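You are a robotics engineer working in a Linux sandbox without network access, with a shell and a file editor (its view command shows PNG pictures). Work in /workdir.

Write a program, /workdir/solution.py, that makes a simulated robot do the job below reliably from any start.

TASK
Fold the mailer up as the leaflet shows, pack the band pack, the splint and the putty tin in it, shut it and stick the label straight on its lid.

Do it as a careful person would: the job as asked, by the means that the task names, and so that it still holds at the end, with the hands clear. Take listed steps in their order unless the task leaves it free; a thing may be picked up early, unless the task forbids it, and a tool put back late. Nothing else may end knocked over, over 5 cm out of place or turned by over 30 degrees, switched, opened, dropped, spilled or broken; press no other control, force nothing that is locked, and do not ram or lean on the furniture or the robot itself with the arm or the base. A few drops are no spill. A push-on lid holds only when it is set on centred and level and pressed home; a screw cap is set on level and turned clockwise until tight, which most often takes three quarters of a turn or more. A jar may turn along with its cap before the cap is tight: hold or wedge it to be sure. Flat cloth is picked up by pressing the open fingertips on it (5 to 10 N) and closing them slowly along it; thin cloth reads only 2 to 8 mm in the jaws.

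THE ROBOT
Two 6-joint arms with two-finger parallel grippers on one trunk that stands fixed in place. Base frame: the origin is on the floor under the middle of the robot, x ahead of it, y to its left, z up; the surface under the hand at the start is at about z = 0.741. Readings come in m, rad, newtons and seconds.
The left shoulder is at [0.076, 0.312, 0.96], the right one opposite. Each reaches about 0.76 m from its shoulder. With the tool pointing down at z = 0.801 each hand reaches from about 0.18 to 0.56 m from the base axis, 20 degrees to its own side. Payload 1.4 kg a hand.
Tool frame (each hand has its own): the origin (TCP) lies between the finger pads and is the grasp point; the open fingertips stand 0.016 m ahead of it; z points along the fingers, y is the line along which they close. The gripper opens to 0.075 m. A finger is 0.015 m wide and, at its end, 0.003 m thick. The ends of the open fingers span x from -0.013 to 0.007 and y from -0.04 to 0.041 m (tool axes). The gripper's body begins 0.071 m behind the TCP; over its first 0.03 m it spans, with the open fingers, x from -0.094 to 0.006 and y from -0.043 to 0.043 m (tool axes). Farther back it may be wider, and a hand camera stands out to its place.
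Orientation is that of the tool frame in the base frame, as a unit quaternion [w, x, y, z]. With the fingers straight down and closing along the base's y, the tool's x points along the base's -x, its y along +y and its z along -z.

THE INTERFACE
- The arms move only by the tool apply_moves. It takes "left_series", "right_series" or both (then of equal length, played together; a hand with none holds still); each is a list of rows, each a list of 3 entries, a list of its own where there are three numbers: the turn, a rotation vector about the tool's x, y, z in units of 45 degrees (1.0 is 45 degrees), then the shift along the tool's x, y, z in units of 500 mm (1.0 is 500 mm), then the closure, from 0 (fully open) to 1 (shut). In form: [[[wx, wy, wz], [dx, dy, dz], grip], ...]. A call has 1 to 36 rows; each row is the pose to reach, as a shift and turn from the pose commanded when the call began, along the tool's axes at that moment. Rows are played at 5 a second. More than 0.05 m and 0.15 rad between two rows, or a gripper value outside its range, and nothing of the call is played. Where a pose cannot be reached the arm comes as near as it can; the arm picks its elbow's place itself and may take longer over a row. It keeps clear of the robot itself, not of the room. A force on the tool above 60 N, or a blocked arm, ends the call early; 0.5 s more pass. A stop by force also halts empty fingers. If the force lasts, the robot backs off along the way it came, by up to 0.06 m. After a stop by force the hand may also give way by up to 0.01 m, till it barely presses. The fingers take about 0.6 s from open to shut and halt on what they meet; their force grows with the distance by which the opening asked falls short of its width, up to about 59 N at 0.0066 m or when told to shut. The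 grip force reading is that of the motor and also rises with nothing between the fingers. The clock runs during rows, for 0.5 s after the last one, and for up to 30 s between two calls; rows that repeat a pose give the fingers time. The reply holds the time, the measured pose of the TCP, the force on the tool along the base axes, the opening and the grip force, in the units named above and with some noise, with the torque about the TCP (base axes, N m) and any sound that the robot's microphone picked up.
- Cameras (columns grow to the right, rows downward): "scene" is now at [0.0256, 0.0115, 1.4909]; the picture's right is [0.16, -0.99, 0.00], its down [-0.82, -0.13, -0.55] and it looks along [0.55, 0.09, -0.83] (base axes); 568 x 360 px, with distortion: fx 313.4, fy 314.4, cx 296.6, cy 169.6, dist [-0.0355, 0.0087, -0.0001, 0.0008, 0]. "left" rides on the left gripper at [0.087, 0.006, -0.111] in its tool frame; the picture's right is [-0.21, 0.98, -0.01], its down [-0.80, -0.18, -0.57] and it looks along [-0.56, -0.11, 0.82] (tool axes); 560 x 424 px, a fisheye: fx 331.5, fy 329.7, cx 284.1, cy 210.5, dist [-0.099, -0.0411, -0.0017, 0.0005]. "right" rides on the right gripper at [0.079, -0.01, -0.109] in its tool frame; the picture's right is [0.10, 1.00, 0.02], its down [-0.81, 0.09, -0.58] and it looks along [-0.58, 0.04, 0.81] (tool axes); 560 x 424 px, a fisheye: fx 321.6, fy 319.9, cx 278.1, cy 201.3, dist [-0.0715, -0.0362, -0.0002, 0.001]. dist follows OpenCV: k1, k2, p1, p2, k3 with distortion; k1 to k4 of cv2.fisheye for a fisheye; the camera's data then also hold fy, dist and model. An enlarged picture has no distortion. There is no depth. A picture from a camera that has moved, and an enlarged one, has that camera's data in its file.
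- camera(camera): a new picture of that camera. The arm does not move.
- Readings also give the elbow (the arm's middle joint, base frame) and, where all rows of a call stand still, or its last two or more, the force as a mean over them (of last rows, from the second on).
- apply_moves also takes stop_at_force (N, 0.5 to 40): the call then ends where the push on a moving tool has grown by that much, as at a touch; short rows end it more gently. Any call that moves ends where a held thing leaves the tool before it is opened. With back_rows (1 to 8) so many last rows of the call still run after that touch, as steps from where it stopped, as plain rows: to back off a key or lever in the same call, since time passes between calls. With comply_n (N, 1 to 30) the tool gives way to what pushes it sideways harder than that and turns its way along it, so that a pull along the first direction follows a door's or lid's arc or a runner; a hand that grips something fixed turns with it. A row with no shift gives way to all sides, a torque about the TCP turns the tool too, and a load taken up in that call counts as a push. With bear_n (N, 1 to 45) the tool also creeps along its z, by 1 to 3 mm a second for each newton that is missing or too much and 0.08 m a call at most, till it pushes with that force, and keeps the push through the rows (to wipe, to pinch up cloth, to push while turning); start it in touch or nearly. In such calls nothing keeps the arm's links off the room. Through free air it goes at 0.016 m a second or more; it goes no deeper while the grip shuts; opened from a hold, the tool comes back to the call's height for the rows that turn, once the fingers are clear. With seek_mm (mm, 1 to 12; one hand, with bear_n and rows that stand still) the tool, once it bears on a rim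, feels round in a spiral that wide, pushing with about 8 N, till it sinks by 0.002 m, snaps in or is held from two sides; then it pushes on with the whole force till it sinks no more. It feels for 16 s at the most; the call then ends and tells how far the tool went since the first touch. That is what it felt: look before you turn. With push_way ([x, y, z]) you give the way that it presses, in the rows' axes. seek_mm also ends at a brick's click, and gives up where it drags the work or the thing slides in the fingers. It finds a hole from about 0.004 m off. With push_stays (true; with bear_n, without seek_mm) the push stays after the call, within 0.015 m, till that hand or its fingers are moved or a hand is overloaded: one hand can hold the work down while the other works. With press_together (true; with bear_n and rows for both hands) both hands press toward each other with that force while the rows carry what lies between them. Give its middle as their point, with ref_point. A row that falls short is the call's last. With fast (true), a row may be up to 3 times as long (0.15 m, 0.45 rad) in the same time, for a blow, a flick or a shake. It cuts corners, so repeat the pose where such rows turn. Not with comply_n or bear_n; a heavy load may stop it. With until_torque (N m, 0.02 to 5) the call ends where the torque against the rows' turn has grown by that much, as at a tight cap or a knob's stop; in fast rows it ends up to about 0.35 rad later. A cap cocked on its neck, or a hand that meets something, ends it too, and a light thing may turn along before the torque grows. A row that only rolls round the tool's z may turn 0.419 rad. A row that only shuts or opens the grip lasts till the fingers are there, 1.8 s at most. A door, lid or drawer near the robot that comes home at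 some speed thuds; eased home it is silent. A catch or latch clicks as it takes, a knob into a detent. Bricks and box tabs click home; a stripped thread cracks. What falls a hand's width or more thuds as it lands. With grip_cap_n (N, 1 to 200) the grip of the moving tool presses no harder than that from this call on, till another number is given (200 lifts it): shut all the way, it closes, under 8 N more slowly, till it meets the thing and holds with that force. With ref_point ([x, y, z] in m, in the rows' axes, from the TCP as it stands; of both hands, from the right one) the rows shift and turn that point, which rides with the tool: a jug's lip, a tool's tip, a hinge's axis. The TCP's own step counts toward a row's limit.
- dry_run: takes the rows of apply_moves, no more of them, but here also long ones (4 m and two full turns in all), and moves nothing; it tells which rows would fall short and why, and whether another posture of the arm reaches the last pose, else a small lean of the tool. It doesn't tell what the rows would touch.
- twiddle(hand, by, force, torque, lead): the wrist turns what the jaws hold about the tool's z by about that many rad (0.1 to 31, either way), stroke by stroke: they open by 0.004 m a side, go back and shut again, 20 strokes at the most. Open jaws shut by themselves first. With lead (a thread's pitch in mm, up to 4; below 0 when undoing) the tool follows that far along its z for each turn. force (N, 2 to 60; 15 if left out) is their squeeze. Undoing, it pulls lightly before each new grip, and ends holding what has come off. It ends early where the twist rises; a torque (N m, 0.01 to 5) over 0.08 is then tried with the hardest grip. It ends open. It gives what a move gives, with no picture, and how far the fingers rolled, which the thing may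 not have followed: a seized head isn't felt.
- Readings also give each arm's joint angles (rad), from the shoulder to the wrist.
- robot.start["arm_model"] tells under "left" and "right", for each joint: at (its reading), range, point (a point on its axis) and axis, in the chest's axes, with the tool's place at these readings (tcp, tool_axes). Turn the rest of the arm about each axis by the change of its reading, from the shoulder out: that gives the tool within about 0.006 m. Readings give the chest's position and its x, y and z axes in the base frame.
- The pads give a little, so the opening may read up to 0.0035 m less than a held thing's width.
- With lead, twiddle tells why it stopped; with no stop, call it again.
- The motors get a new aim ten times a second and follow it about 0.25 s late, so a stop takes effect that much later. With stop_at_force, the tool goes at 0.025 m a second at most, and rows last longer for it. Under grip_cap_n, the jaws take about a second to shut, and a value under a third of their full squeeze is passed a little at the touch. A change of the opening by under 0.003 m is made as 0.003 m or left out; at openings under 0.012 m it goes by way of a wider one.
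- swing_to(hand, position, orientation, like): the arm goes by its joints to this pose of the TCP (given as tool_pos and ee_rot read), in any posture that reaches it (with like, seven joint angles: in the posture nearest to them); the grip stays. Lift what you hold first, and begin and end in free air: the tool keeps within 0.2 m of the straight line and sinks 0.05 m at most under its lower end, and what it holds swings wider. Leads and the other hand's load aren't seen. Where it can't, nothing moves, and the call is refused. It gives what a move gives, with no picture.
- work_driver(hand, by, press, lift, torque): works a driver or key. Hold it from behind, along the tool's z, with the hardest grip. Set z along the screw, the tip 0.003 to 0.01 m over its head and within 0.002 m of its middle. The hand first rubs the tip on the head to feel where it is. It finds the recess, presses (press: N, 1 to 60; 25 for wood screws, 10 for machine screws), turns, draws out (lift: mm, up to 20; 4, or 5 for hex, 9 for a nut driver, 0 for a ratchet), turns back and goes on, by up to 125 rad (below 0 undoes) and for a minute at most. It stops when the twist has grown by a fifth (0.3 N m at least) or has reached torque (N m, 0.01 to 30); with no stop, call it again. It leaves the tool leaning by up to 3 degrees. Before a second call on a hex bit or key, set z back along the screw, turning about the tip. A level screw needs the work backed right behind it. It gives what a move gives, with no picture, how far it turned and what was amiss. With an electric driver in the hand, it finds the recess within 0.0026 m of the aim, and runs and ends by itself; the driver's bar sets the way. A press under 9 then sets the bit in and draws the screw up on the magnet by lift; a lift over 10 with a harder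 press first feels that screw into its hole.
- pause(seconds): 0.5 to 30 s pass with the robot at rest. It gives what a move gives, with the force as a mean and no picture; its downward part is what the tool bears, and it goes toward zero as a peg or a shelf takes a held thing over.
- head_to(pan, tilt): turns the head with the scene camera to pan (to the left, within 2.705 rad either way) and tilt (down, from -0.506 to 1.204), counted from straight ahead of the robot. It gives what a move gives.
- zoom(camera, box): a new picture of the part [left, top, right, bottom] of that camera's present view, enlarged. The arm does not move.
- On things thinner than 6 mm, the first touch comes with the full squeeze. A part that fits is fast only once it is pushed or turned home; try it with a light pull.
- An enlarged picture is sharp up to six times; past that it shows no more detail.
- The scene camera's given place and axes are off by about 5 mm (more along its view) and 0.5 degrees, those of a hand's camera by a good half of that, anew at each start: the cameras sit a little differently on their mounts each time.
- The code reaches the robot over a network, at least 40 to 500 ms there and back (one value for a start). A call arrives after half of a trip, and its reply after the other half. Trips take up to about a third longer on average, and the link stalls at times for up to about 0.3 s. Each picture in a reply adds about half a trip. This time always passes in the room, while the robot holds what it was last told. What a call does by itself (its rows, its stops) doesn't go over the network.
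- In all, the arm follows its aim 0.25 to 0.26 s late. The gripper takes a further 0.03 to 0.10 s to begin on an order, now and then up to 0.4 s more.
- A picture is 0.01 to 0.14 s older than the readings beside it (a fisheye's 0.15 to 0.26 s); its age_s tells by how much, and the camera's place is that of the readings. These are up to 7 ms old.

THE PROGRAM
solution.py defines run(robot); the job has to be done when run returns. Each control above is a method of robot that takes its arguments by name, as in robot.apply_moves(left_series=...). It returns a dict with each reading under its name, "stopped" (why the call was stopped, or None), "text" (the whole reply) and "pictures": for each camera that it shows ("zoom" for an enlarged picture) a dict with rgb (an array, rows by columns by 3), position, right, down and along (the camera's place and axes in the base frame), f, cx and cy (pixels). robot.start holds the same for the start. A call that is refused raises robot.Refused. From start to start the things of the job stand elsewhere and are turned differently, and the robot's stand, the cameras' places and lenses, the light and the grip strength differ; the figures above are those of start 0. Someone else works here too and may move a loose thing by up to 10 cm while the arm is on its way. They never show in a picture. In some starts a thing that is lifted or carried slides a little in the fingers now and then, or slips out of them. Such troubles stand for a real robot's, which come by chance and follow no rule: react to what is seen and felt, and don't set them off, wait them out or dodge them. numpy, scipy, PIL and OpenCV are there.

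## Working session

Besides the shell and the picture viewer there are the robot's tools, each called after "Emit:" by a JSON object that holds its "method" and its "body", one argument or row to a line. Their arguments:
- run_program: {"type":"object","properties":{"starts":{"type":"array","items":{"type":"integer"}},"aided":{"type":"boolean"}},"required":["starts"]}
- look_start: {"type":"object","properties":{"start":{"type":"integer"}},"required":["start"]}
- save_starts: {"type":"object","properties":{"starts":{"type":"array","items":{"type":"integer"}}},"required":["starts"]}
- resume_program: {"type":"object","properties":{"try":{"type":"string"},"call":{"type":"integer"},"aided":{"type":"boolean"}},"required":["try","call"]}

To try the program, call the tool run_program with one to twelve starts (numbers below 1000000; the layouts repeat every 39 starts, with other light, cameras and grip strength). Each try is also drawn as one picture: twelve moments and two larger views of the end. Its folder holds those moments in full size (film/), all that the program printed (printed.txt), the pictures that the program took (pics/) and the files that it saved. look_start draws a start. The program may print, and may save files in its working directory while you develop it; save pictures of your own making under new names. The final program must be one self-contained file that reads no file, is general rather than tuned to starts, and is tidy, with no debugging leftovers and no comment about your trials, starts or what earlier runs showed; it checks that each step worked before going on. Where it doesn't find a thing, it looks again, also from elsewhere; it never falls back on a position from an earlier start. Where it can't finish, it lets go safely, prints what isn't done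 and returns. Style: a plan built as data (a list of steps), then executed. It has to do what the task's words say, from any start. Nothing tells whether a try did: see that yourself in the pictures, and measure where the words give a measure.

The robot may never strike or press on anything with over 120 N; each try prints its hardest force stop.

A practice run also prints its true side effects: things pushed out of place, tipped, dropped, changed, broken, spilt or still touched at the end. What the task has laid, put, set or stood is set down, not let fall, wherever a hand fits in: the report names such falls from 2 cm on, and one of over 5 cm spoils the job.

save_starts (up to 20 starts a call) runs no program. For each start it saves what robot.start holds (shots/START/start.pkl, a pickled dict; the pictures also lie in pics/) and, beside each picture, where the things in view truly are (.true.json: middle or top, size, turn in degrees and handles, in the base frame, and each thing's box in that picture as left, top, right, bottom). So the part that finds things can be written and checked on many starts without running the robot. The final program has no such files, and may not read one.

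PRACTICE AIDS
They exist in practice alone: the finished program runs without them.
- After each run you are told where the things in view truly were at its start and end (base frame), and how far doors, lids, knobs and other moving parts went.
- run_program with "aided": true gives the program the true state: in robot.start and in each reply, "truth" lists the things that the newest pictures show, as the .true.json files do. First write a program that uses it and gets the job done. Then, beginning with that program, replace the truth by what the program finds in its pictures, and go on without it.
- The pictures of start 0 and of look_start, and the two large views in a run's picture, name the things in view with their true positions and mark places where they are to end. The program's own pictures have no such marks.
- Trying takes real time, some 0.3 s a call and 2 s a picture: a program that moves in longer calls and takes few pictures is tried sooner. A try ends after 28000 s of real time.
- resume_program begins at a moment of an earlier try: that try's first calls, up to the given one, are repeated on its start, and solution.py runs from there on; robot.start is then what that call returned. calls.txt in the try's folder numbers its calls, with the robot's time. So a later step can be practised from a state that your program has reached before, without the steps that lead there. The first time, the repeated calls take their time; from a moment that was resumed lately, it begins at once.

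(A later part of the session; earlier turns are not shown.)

```bash
cd /workdir; cp -r src old/src_175; python3 tools/sum.py 'runs/175_*' | cut -c1-330
```

```text
175_start344 Done. END [1528s #693] real 2671 cpu 201
    pack band pack#437 x2  band pack is not between the fingers @pack>carry>feel. | pack splint#482 x2 | pack putty tin#524 x2  putty tin is not between the fingers @pack>carry>feel.
175_start346 Done. END [1421s #616] real 2550 cpu 180
    pack splint#434 x2  splint has been moved @pack>carry.
175_start358 Not done: stand the back wall up; raise the  END [949s #407] real 1484 cpu 129
    stand back wall up#169 x3 dd | AGAIN stand back wall up#364 x2 d
175_start369 Done. END [1603s #646] real 2909 cpu 213
    lock right side#385 x2 d there is no place for the mailer where the hands have room @bring_to>best_place.
175_start391 Done. END [1454s #600] real 2549 cpu 185
    
175_start395 Done. END [1843s #723] real 3209 cpu 231
    pack band pack#469 x2  band pack is not between the fingers @pack>carry>feel. | pack splint#504 x2 | fold left wing#618 x2 d
175_start403 Done. END [1572s #678] real 2804 cpu 203
    lock left side#375 x2 d
175_start408 Done. END [1754s #683] real 3192 cpu 222
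    lift front wall#134 x2 | lock right side#417 x3 d there is no place for the mailer where the hands have room @bring_to>best_place. | fold left wing#571 x2 d
175_start410 Done. END [1474s #633] real 2752 cpu 201
    
175_start413 Done. END [1680s #696] real 2985 cpu 228
    fold tuck flap#578 x2 d
175_start426 Done. END [1652s #620] real 2876 cpu 183
    
175_start428 Not done: fold the tuck flap; fold the left  END [1858s #651] real 2916 cpu 222
    lock left side#352 x2  left hand has no room at stop 13 of its stroke @lock_side>plan>plan_stroke. | fold tuck flap#527 x5 ddddd
```

```bash
cd /workdir && export X='MOVED (band pack|splint|putty tin) \[[-0-9 ]+\] -?[0-9]+( [a-z_>]+)?'; echo 428; W=330 sh s.sh 175_start428 "bend the tuck" | tr -s '; ' | head -7;  echo 413; W=300 sh s.sh 175_start413 "fold the tuck" "fold the left"| tr -s '; '; for s in 395 408; do echo $s; W=300 sh s.sh 175_start$s "fold the tuck" "fold the right"| tr -s '; '; done; echo 358; W=330 sh s.sh 175_start358 "lift the lid" | sed -E 's/ [LR][fb]e=-?[0-9]+(\(![0-9]+\))?//g' | grep -v "turn in"; grep -A12 "STEP.*stand the back" runs/175_start358/log.txt | grep lag | cut -c1-180
```

```text
428
@#499] bend tuck flap (0); ; ; ; DRAG 3 to [429 100 748] -86; lid=9 Lw=50 Rw=48; lid=12 tuck=40 Lw=49 Rw=47
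#527] fold tuck flap (0); ; ; ; DRAG 3 to [410 40 748] -90; lid=12 tuck=40 Lw=49 Rw=47; MOVED mailer [17 62 0] 3 work_flap>clamp_front>clamp; ; ; ; MOVED mailer [3 3 0] 1 work_flap>clamp_front>clamp>grip; ; ; ; MOVED mailer [32 -2 0] 4 ; ; ; ; MOVED mailer [-22 1 0] 0 ; ; ; ; lid=12 tuck=49 Lw=50 Rw=47
#552] fold tuck flap (1); ; ; ; DRAG 4 to [410 40 748] -90; lid=12 tuck=49 Lw=49 Rw=47; MOVED mailer [19 63 0] 3 work_flap>clamp_front>clamp; ; ; ; MOVED mailer [3 5 0] 1 work_flap>clamp_front>clamp>grip; ; ; ; MOVED mailer [28 -3 0] 4 ; ; ; ; MOVED mailer [-17 2 0] -5 ; ; ; ; lid=13 tuck=54 Lw=49 Rw=47
#576] fold tuck flap (2); ; ; ; DRAG 3 to [408 61 748] -90; lid=13 tuck=54 Lw=49 Rw=47; MOVED mailer [28 -59 0] -4 work_flap>clamp_front>clamp; ; ; ; MOVED mailer [-20 -17 0] -13 work_flap>clamp_front>clamp>grip; ; ; ; MOVED mailer [29 8 0] -6 ; ; ; ; MOVED mailer [-21 -4 0] 0 ; ; ; ; lid=13 tuck=54 Lw=49 Rw=47
#601] fold tuck flap (3); ; ; ; DRAG 4 to [401 40 748] -91; lid=13 tuck=54 Lw=49 Rw=47; ; ; ; ; DRAG 3 to [414 70 748] -87; lid=12 tuck=54 Lw=49 Rw=47; MOVED mailer [14 63 0] 4 work_flap>clamp_front>clamp; ; ; ; ; ; MOVED mailer [26 -2 0] 7 ; ; ; ; MOVED mailer [-18 -4 0] -6 ; ; ; ; lid=13 tuck=54 Lw=49 Rw=47
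#635] fold tuck flap (4); MOVED mailer [12 62 0] 2 work_flap>clamp_front>clamp; ; ; ; MOVED mailer [60 6 0] 16 ; ; ; ; lid=11 tuck=55 Lw=49 Rw=47;PRINT NOT DONE;

413
@#578] fold tuck flap (0); ; ; ; DRAG 3 to [410 10 759] -90; lid=9 tuck=40 Lw=50 Rw=49; MOVED mailer [22 60 0] 1 work_flap>clamp_front>clamp; ; ; ; MOVED mailer [1 0 10] 0 ; ; ; ; MOVED mailer [-1 0 -10] 0 ; ; ; ; lid=8 tuck=59 Lw=52 Rw=50
#602] fold tuck flap (1); lid=8 tuck=72 Lw=50 Rw=49;

395
@#601] fold tuck flap (0); lid=8 tuck=70 Lw=49 Rw=48
#618] fold left wing (0); ; ; ; DRAG 2 to [410 40 751] -90; lid=8 tuck=70 Lw=49 Rw=48; lid=7 tuck=70 Lw=81 Rw=48
#643] fold left wing (1); lid=7 tuck=71 Lw=88 Rw=48;

408
@#554] fold tuck flap (0); lid=8 tuck=70 Lw=50 Rw=49
#571] fold left wing (0); ; ; ; ; ; DRAG 3 to [410 40 758] -90; lid=8 tuck=70 Lw=49 Rw=50; lid=7 tuck=70 Lw=81 Rw=50
#598] fold left wing (1); lid=7 tuck=71 Lw=91 Rw=50;

358
@#150] lift lid (0); MOVED mailer [-4 -40 109] 0 ; MOVED mailer [-1 20 -26] 1 ; MOVED mailer [2 20 -60] 0 ; MOVED mailer [-1 1 -22] 0 pinch>let_go; F=75 B=46 Ri=8
#169] stand back wall up (0); MOVED mailer [-44 7 0] 16 ; F=75 B=70 lid=-12 Ri=9
#185] stand back wall up (1); DRAG 3 to [395 40 755] -90; F=75 B=67 lid=-12 tuck=3 Ri=8; MOVED mailer [6 -3 4] -2 begin>travel>follow; MOVED mailer [-27 4 -4] 9 ; F=76 B=77 lid=-12 Lw=3 Ri=8
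#212] stand back wall up (2); DRAG 2 to [397 55 755] -90; F=75 B=74 lid=-12 tuck=3 Lw=3 Ri=8; MOVED mailer [-22 2 0] 7 ; F=75 B=79 lid=-12 Ri=8
#240] stand front wall up (0); DRAG 3 to [395 40 755] -90; F=76 B=75 lid=-12 Lw=3 Ri=8; F=88 B=75 lid=-12 Ri=7
#347] crease left side (0); MOVED mailer [2 24 66] 0 ; MOVED mailer [-2 -24 -62] 0 ; MOVED mailer [0 0 -4] 0 pinch>let_go; F=88 B=68 lid=-12 tuck=3 Lo=7 Lw=3 Ri=7
#364] stand back wall up (3); MOVED mailer [-59 -23 12] 15 ; MOVED mailer [0 2 -14] 0 ; F=88 B=76 lid=-12 Lo=9 Lw=10(!23) Ri=6 Rw=4
#380] stand back wall up (4); DRAG 3 to [356 37 755] -92; F=88 B=76 lid=-12 Lo=8 Lw=22 Ri=7; MOVED mailer [-47 -15 0] 19 ; MOVED mailer [-8 -14 18] 5 ; MOVED mailer [-3 5 -18] 0 trying>step_back>travel>follow; F=88 B=72 lid=-12 Lo=9 Lw=22 Ri=7;PRINT NOT DONE;

   [366s] 6/6 lag[2 -0 -16]: l tip[-27 -3 48] z[6 -2 -6] F[-1 4 11] o0 r tip[158 -23 -0] z[-6 -0 -7] F[1 0 24] o0  Ri=2 Rt=7 B=116 Lw=-10 lid=-20
   [436s] 6/6 lag[-7 -3 -15]: l tip[-18 -1 42] z[6 -2 -6] F[-1 4 8] o0 r tip[156 -26 -2] z[-5 2 -8] F[1 2 24] o0  Ri=2 Rt=7 B=138
   [507s] 6/6 lag[-2 -2 -13]: l tip[-23 -2 40] z[5 -2 -7] F[-2 5 10] o0 r tip[156 -26 -2] z[-4 2 -8] F[-0 2 23] o0  Ri=2 Rt=7 B=139 lid=-18
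   [588s] 10/10 lag[-4 -4 -12]: l tip[-28 1 45] z[0 6 -6] F[-2 -4 12] o41 r tip[69 16 -2] z[-5 3 -7] F[-1 3 25] o0  Ri=2 Rt=7 Rfe=-25 F=146 Lfe=-25
   [854s] 6/6 lag[11 -2 15]: l tip[-36 -3 12] z[4 -2 -8] F[-5 -2 2] o0 r tip[161 -37 -0] z[-4 -3 -8] F[2 -0 28] o0  Rt=7 B=85 lid=-22
   [923s] 6/6 lag[13 -16 -26]: l tip[-38 11 52] z[4 0 -8] F[-16 2 22] o0 r tip[168 -21 -2] z[-7 2 -6] F[10 -1 33] o0  Rt=7 B=92
```

```bash
cd /workdir && grep -n -E "band pack|STEP.*(pack|lock)" runs/175_start413/log.txt | cut -c1-150 | head -24; grep -l "broken" runs/*/printed.txt 2>/dev/null | head; cat src/pack.py | sed -n 1,183p
```

```text
4:  ITEM band pack [312 -209 759] 90 err[-8 4] -0.3 size[83 49 19] [83 49 18] tilt 0 in [381 64 0] -178
44:  CARRY band pack [312 -209 759] 90 to [416 -360 759] -0
46:  ITEM band pack [413 -357 759] -177 err[-9 4] 3.0 size[81 48 19] [83 49 18] tilt 0 in [474 4 0] -93
87:STEP [956s #414] lock the left side (0) cpu 144
92:STEP [1045s #443] lock the right side (0) cpu 156
98:STEP [1115s #479] pack the band pack (0) cpu 159
99:  CARRY band pack [413 -357 759] -177 to [413 96 768] 179
101:  ITEM band pack [415 99 762] -0 err[-7 5] -0.3 size[82 49 19] [83 49 18] tilt 0 in [-56 7 3] 90
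103:STEP [1149s #501] pack the splint (0) cpu 163
108:STEP [1186s #522] pack the putty tin (0) cpu 166
118:   MOVED band pack [1273s] [3 24 0] 5 
128:   MOVED band pack [1346s] [-1 -57 -1] -2 
134:   MOVED band pack [1363s] [22 61 0] 1 work_flap>clamp_front>clamp
138:   MOVED band pack [1376s] [3 0 9] 0 
142:   MOVED band pack [1384s] [-2 0 -8] 0 


# ---------------------------------------------------------------- packing

GRIP_TILTS = np.arange(-24, 57, 8)


def turned(place, *degrees):
    return place @ pose(rot(np.outer(degrees, EZ) * DEG))


def gripping(name, places, opening, high=0, **more):
    """A stop with the fingers across a thing's width, for some places (mailer's frame); the first is liked best."""
    turns = rot(np.outer((0, 180), EZ) * DEG)[:, None] @ rot(np.outer(GRIP_TILTS, -EY) * DEG) @ axes(-EZ, -EX)
    poses = (places[:, None] @ touch((0, 0, 4), EZ, turns=turns.reshape(-1, 3, 3)).poses).reshape(-1, 4, 4)
    tilts = np.resize(GRIP_TILTS, len(poses))
    costs = ((tilts - 20) / 60) ** 2 + 0.4 * (np.arange(len(poses)) >= 2 * len(GRIP_TILTS))
    return Stop(pose(None, high * MM * EZ) @ poses, costs, closure=closure_for(opening), grasps=tilts,
                **{"without": (name,), **more})


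def free_grips(bench, name):
    """The turns of a thing's place at which both fingers come down clear of its neighbours, and how wide they open."""
    item = bench.items[name]
    places = turned(item.place, *(range(0, 180, 15) if name == TIN else (0, -8, 8)))
    from_others = distances(*(cloud for other, cloud in bench.things.items() if other in ITEMS and other != name))
    for wide in np.minimum(75, item.size[1] / MM + np.array([28, 16])):
        prints = np.array([(x, s * (wide / 2 + y), 0) for x in (-14, 0, 14) for s in (-1, 1) for y in (0, 9)]) * MM
        free = from_others[cells(apply(places, prints))].min(1) > 6 * MM
        if free.any():
            return inverse(bench.mailer) @ places[free], wide
    raise Trouble(f"the fingers have no room beside the {name}")


def carrying(bench, name, places, spare, high):
    """Stops that lift a thing so high, set it down at one of the places and let go by so many mm."""
    (here, wide), width = free_grips(bench, name), bench.items[name].size[1] / MM
    loose = min(75, width + spare)
    return [gripping(name, here, wide, 60), gripping(name, here, wide), gripping(name, here, width, high),
            gripping(name, places, width, high, swing=170), gripping(name, places, width, 24),
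            gripping(name, places, width, speed=0.03, without=tuple(ITEMS)), gripping(name, places, loose, without=tuple(ITEMS)),
            gripping(name, places, loose, 24, speed=0.04), gripping(name, places, loose, 85)]


def hooking(bench, name, hand):
    """Stops that draw the nearer end of a far thing toward the shoulder, which turns it lengthwise to the arm."""
    item = bench.items[name]
    here, toward = inverse(bench.mailer) @ item.place, unit(apply(inverse(item.place), ARM_BASE[hand]) * (1, 1, 0))
    way = toward if name == TIN else unit(toward + np.sign(toward) * EY)
    start = -0.05 * way if name == TIN else np.sign(toward) * (item.size * (0.3, -0.5, 0) - 0.024 * EY) - 0.006 * toward
    return [touch(apply(here, start + way * pull * MM) / MM + high * EZ, EZ, near(2, -EZ, 70), without=(name,), speed=0.05)
            for pull, high in ((0, 45), (0, 5), (45, 5), (85, 5), (75, 45))]


def seats(bench, name):
    """Where a thing may lie in the box: the cartons at its ends, clear of the wings, and the tin between them.

    A carton goes in with its outer edge raised, which keeps the thick part of the finger off the side wall.
    """
    edges = {}
    for other, item in bench.items.items():
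        if other not in (name, TIN) and other in bench.achieved:
            x = (inverse(bench.mailer) @ item.place)[0, 3]
            edges[np.sign(x)] = x - np.sign(x) * item.size[1] / 2
    if name == TIN:
        return [turned(level((edges.get(-1, -0.03) + edges.get(1, 0.03)) / 2, 0.008, CARD, 0), 90, 75, 105)]
    width = bench.items[name].size[1]
    return [about((s * (0.078 - width), 0, CARD), -s * 14 * DEG * EY) @ turned(level(s * (0.078 - width / 2), 0.005, CARD, 0), 90)
            for s in (1, -1) if s not in edges]


def is_inside(bench, name):
    x, y, _ = (inverse(bench.mailer) @ bench.items[name].place)[:3, 3]
    return abs(x) < 0.08 and abs(y) < 0.04


def loose_items(bench):
    return [name for name in ITEMS if name not in bench.achieved]


def free_spots(bench, name, mailer, needed):
    """Places in easy reach where a thing is out of the way of the work on a mailer at this pose."""
    place = bench.items[name].place
    shoulder = ARM_BASE[nearer_hands(place)[0]]
    taken = [cloud for other, cloud in bench.things.items() if other != name]
    taken += [apply(bench.mailer @ T, PANEL_POINTS[panel]) for panel, T in folded(bench.angles).items() if panel]
    room, reach = distances(*taken, *needed), np.linalg.norm((GRID - shoulder)[..., :2], axis=2)
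    from_work = distances(box_points(mailer @ pose(None, HUB), (0.56, 0.4, 0.01)))
    liking = np.minimum(room, 0.11) + 0.5 * np.minimum(from_work, 0.12) - 0.3 * np.abs(reach - 0.36)
    way = np.linalg.norm((GRID - place[:3, 3])[..., :2], axis=2)
    liking -= 0.05 * way + 0.2 * np.maximum(0, 0.39 - GRID[..., 0])
    liking[(room < 0.06) | (way < 0.05) | (bench.inland(GRID) < 0.07) | (GRID[..., 0] < 0.28) | (np.abs(GRID[..., 1]) > 0.55)] = -np.inf
    for _ in range(3):
        spot = GRID.reshape(-1, 3)[liking.argmax()]
        if np.isfinite(liking.max()):
            yield turned(inverse(bench.mailer) @ level(*spot[:2], bench.mailer[2, 3], 0), 0, -30, 30, -60, 60, 90)
        liking[np.linalg.norm(GRID - spot, axis=2) < 0.06] = -np.inf


def nearer_hands(place):
    return HANDS if place[1, 3] > 0 else HANDS[::-1]


def plan_carrying(bench, name, choices, spare, high):
    for hand in nearer_hands(bench.items[name].place):
        with contextlib.suppress(Trouble):
            return bench.plan(hand, *(carrying(bench, name, places, spare, high) for places in choices))
    return None


def carry(bench, name, stroke):
    """Plays a carrying stroke, feeling by the jaws' opening whether the thing is still between them."""
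    hand, rig, arm, item = stroke.hand, bench.rig, bench.arms[stroke.hand], bench.items[name]

    def feel():
        if abs(arm.opening - item.size[1]) > 9 * MM:
            raise Trouble(f"the {name} is not between the fingers")

    held = Stroke(hand, [replace(stop, closure=1) for stop in stroke.stops], stroke.poses)
    bench.begin(stroke)
    if has_moved(bench, hand, name):
        raise Trouble(f"the {name} has been moved")
    bench.play(stroke[1:2])
    bench.home_in(hand, stroke.poses[1], 1.5 * MM)
    if np.linalg.norm(bench.short_of(stroke[:2])) > 7 * MM:
        raise Trouble(f"the fingers do not get down beside the {name}")
    rig.grip(hand, 1, grip_cap_n=5)
    feel()
    bench.play(held[2:3])
    feel()
    arm.load = 0.04
    del bench.things[name]
    try:
        bench.play(bench.begin(held[3:5]))
    except Trouble:
        bench.play(bench.begin(held[2:0:-1]))
        raise
    finally:
        bench.put(name, replace(item, place=stroke.poses[5] @ inverse(stroke.poses[1]) @ item.place))
    feel()
    bench.home_in(hand, stroke.poses[4])
    stroke.poses[5:] = pose(None, apply(arm.aim, TIP) - apply(stroke.poses[4], TIP)) @ stroke.poses[5:]
    bench.play(held[5:6])
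    rig.release(hand, stroke.stops[6].closure)
    arm.load = 0.0
    bench.play(stroke[7:])


def hook(bench, name):
    hand = nearer_hands(bench.items[name].place)[0]
    bench.play(bench.begin(bench.plan(hand, hooking(bench, name, hand))))


def set_aside(bench, name, mailer, needed=()):
    """Lays a thing, or else one that crowds it, on a free spot; if it is out of the hands' reach, draws it nearer."""
    apart = {other: distances(bench.things[name])[cells(bench.things[other])].min() for other in loose_items(bench)}
    for thing in [name] + [other for other in apart if other != name and apart[other] < 0.03]:
        for places in free_spots(bench, thing, mailer, needed):
            if stroke := plan_carrying(bench, thing, [places], 28, 40):
                return carry(bench, thing, stroke)
    return hook(bench, name)


def have_in_view(bench, attempt, name):
    """Makes sure that the standing lid does not hide a thing from the head camera."""
    item, view = bench.items[name], bench.eyes.whole
    card, thing = view.project(apply(bench.mailer, raised_points(bench.angles))), view.project(box_points(item.place, item.size))
    if not is_inside(bench, name) and np.linalg.norm(card[:, None] - thing, axis=2).min() < 3:
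        raise Trouble(f"the lid hides the {name}")


def pack(bench, attempt, name):
    if not is_inside(bench, name):
        stroke = plan_carrying(bench, name, seats(bench, name), 7, 92)
        if not stroke:
            return set_aside(bench, name, bench.mailer, [GRID[GRID[..., 0] < 0.33]])
        carry(bench, name, stroke)
        bench.step_back()
        find_mailer(bench)
        find_item(bench, name)
    if is_inside(bench, name):
        bench.achieved.add(name)
    return None
```

```bash
cd /workdir && sed -n '41,47p;98,146p' runs/175_start413/log.txt | grep -v -E "MOVED (splint|putty)|not at" | cut -c1-175; grep -E "band pack|>>" runs/175_start413/log.txt | tail -n +11 | cut -c1-150; cat runs/175_start413/printed.txt | tail -3
```

```text
  SEEN [404s] [358 114 759] -84 err[-10 1] -0.8 c[93] 3s | F=68 B=90 lid=8 tuck=5(!0) Lbe=-7 Lw=15 Rbe=-23 Ro=8 Ri=4 Rw=-8
STEP [404s #200] stand the front wall up (0) cpu 47
   >> [424s]  heard: crack set_aside>carry>grip
  CARRY band pack [312 -209 759] 90 to [416 -360 759] -0
  SEEN [440s] [358 114 759] -84 err[-10 1] -0.9 c[94] 2s | F=68 B=88 lid=10 tuck=5(!0) Lbe=-4 Lw=16(!11) Rbe=-23 Ro=9 Rw=-8
  ITEM band pack [413 -357 759] -177 err[-9 4] 3.0 size[81 48 19] [83 49 18] tilt 0 in [474 4 0] -93
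  DRAG 4 to [389 40 759] -90, got to [389 40 759] -90
STEP [1115s #479] pack the band pack (0) cpu 159
  CARRY band pack [413 -357 759] -177 to [413 96 768] 179
  SEEN [1149s] [407 43 759] -91 err[-7 2] -0.7 c[96] 0s | lid=7 Lw=-4 Rw=-8(!-15)
  ITEM band pack [415 99 762] -0 err[-7 5] -0.3 size[82 49 19] [83 49 18] tilt 0 in [-56 7 3] 90
  SEEN [1149s] [407 43 759] -91 err[-7 2] -0.6 c[96] 0s | lid=7 Rw=-8(!-15)
STEP [1149s #501] pack the splint (0) cpu 163
  CARRY splint [433 473 759] 88 to [412 -13 767] -1
  SEEN [1186s] [407 43 759] -91 err[-7 2] -0.6 c[96] 0s | lid=7 Lw=-3 Rw=-8(!-15)
  ITEM splint [410 -9 762] -1 err[-10 2] -0.7 size[76 45 19] [74 45 19] tilt 0 in [52 3 3] 90
  SEEN [1186s] [407 43 759] -91 err[-7 2] -0.6 c[96] 0s | lid=7 Lw=-3 Rw=-8(!-15)
STEP [1186s #522] pack the putty tin (0) cpu 166
  CARRY putty tin [324 490 759] -2 to [415 44 762] 44
  SEEN [1219s] [408 43 759] -91 err[-6 1] -0.6 c[96] 0s | lid=7 Lw=-3 Rw=-8(!-15)
  ITEM putty tin [413 45 762] -4 err[-7 2] 78.4 size[49 49 18] [50 50 20] tilt 0 in [-2 5 3] 87
  SEEN [1219s] [408 43 759] -91 err[-6 1] -0.6 c[96] 0s | lid=7 Lw=-4 Rw=-8(!-15)
STEP [1219s #541] bend the lid's wings (0) cpu 171
  SEEN [1258s] [406 44 759] -92 err[-7 2] -0.5 c[96] 1s | lid=7 Lw=51 Rw=50
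STEP [1258s #553] bend the tuck flap (0) cpu 175
   MOVED band pack [1273s] [3 24 0] 5 
  DRAG 2 to [416 70 759] -86, got to [416 70 759] -86
  SEEN [1280s] [413 66 759] -87 err[-7 1] -0.3 c[96] 0s | lid=7 Lw=51 Rw=50
why: reach 1 of 12
  why z [8 3 0] x [3 -8 -0] table/trunk 114 other 114 {'lid': -9, 'left wing': -12}
  SEEN [1330s] [413 67 759] -88 err[-6 2] -0.9 c[96] 1s | lid=10 tuck=40 Lw=51 Rw=49
STEP [1330s #578] fold the tuck flap (0) cpu 182
   MOVED band pack [1346s] [-1 -57 -1] -2 
  DRAG 3 to [410 10 759] -90, got to [410 10 759] -90
  SEEN [1354s] [407 9 759] -90 err[-7 2] -0.5 c[97] 0s | lid=9 tuck=40 Lw=50 Rw=49
   MOVED mailer [1363s] [22 60 0] 1 work_flap>clamp_front>clamp
   MOVED band pack [1363s] [22 61 0] 1 work_flap>clamp_front>clamp
   MOVED mailer [1376s] [1 0 10] 0 
   MOVED band pack [1376s] [3 0 9] 0 
   MOVED mailer [1384s] [-1 0 -10] 0 
   MOVED band pack [1384s] [-2 0 -8] 0 
  SEEN [1399s] [430 73 759] -90 err[-6 1] -0.3 c[96] 1s | lid=8 tuck=59 Lw=52 Rw=50
STEP [1399s #602] fold the tuck flap (1) cpu 191
   MOVED band pack [1346s] [-1 -57 -1] -2 
   MOVED band pack [1363s] [22 61 0] 1 work_flap>clamp_front>clamp
   MOVED band pack [1376s] [3 0 9] 0 
   MOVED band pack [1384s] [-2 0 -8] 0 
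```

```bash
cd /workdir && grep -H "crack" runs/*/log.txt runs/*/printed.txt 2>/dev/null | cut -c1-170 | head -20; grep -h "CARRY band" runs/1[3-7]?_*/log.txt | wc -l;  grep -h "CARRY splint" runs/1[3-7]?_*/log.txt | wc -l; grep -c "grip_cap_n=5" runs/1[2-7][05]_*/solution.py | sed 's/_start.*:/ /' | uniq | tr '\n' ' '; sed -n '204,216p' runs/175_start413/calls.txt; ls runs/175_start413/pics | grep -E "^20[0-9].*png"; grep -h "not between" runs/1[5-7]?_*/log.txt | sed 's/.*: the //' | sort | uniq -c
```

```text
runs/111_start25/log.txt:   >> [124s]  heard: crack set_aside>carry>grip
runs/146_start236/log.txt:   >> [1070s]  heard: crack carry
runs/175_start413/log.txt:   >> [424s]  heard: crack set_aside>carry>grip
116
103
runs/120 1 runs/125 1 runs/130 1 runs/135 1 runs/140 1 runs/145 1 runs/150 1 runs/160 1 runs/165 1 runs/170 1 runs/175 1 204 415.8 s apply_moves
205 416.9 s pause
206 417.0 s camera
207 418.7 s apply_moves
208 419.6 s apply_moves
209 420.4 s apply_moves
210 423.6 s apply_moves
211 424.9 s apply_moves
212 428.5 s apply_moves
213 429.5 s apply_moves
214 430.4 s apply_moves
215 431.2 s apply_moves
216 432.0 s apply_moves
      4 band pack is not between the fingers @pack>carry>feel.
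      1 band pack is not between the fingers @set_aside>carry>feel.
      2 putty tin is not between the fingers @pack>carry>feel.
      1 putty tin is not between the fingers @set_aside>carry>feel.
      1 splint is not between the fingers @pack>carry>feel.
```

```bash
cd /workdir && grep -B3 -A3 "crack" runs/111_start25/log.txt runs/146_start236/log.txt -h | cut -c1-150; grep -h "grip_cap_n" runs/111_start25/solution.py runs/146_start236/solution.py; ls runs/175_start413/pics | awk -F_ '$1>195 && $1<225' | grep png | tr '\n' ' '; grep -h -B3 "not between" runs/175_*/log.txt | grep -v -E "STEP|SEEN" | cut -c1-140; grep -l "grip_cap" exp/*.py | tr '\n' ' '
```

```text
  CAL 12/2.0 9/0.5 3/0.5 2/0.3 1/0.2 2/0.2 2/0.4 2/0.3 2/0.2 2/0.2
  SEEN [114s] [454 81 742] -119 err[7 3] 0.8 c[97] 0s |
STEP [114s #79] prise up the front wall (0) cpu 5
   >> [124s]  heard: crack set_aside>carry>grip
   MOVED band pack [126s] [0 0 41] 0 
   MOVED band pack [129s] [-1 -1 -19] 0 
   MOVED band pack [133s] [-1 -1 -24] 0 
--
PRINT Could not pack the band pack: the band pack is not between the fingers @set_aside>carry>feel.
  SEEN [1050s] [397 16 753] -91 err[2 -2] -0.1 c[96] 0s |
STEP [1050s #509] pack the band pack (1) cpu 100
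   >> [1070s]  heard: crack carry
  CARRY band pack [506 -392 753] 123 to [408 -392 753] 172
  SEEN [1076s] [397 16 753] -91 err[2 -2] -0.1 c[96] 0s |
STEP [1076s #529] pack the band pack (2) cpu 101
                        self.rig.grip(hand, loose, grip_cap_n=200)
    rig.grip(hand, 1, grip_cap_n=10)
    rig.grip(hand, stroke.stops[6].closure, grip_cap_n=200)
                        self.rig.grip(hand, loose, grip_cap_n=200)
                    rig.grip(hand, 1, grip_cap_n=cap)
        bench.rig.grip(hand, stroke.stops[-1].closure, grip_cap_n=200)
    rig.grip(hand, 1, grip_cap_n=5)
    rig.grip(hand, stroke.stops[6].closure, grip_cap_n=200)
196_zoom.png 197_zoom.png 218_zoom.png 219_zoom.png 220_zoom.png 221_zoom.png    >> [1007s] stopped in row 6 (right hand): the held thing left the tool; the commanded pose is now the measured one  
PRINT Could not pack the band pack: the band pack is not between the fingers @pack>carry>feel.
--
   >> [1119s] stopped in row 6 (left hand): the held thing left the tool; the commanded pose is now the measured one heard: thud begin>trave
PRINT Could not pack the putty tin: the putty tin is not between the fingers @pack>carry>feel.
--
   >> [1168s]  heard: click, click 
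PRINT Could not pack the band pack: the band pack is not between the fingers @pack>carry>feel.
exp/k3.py 
```

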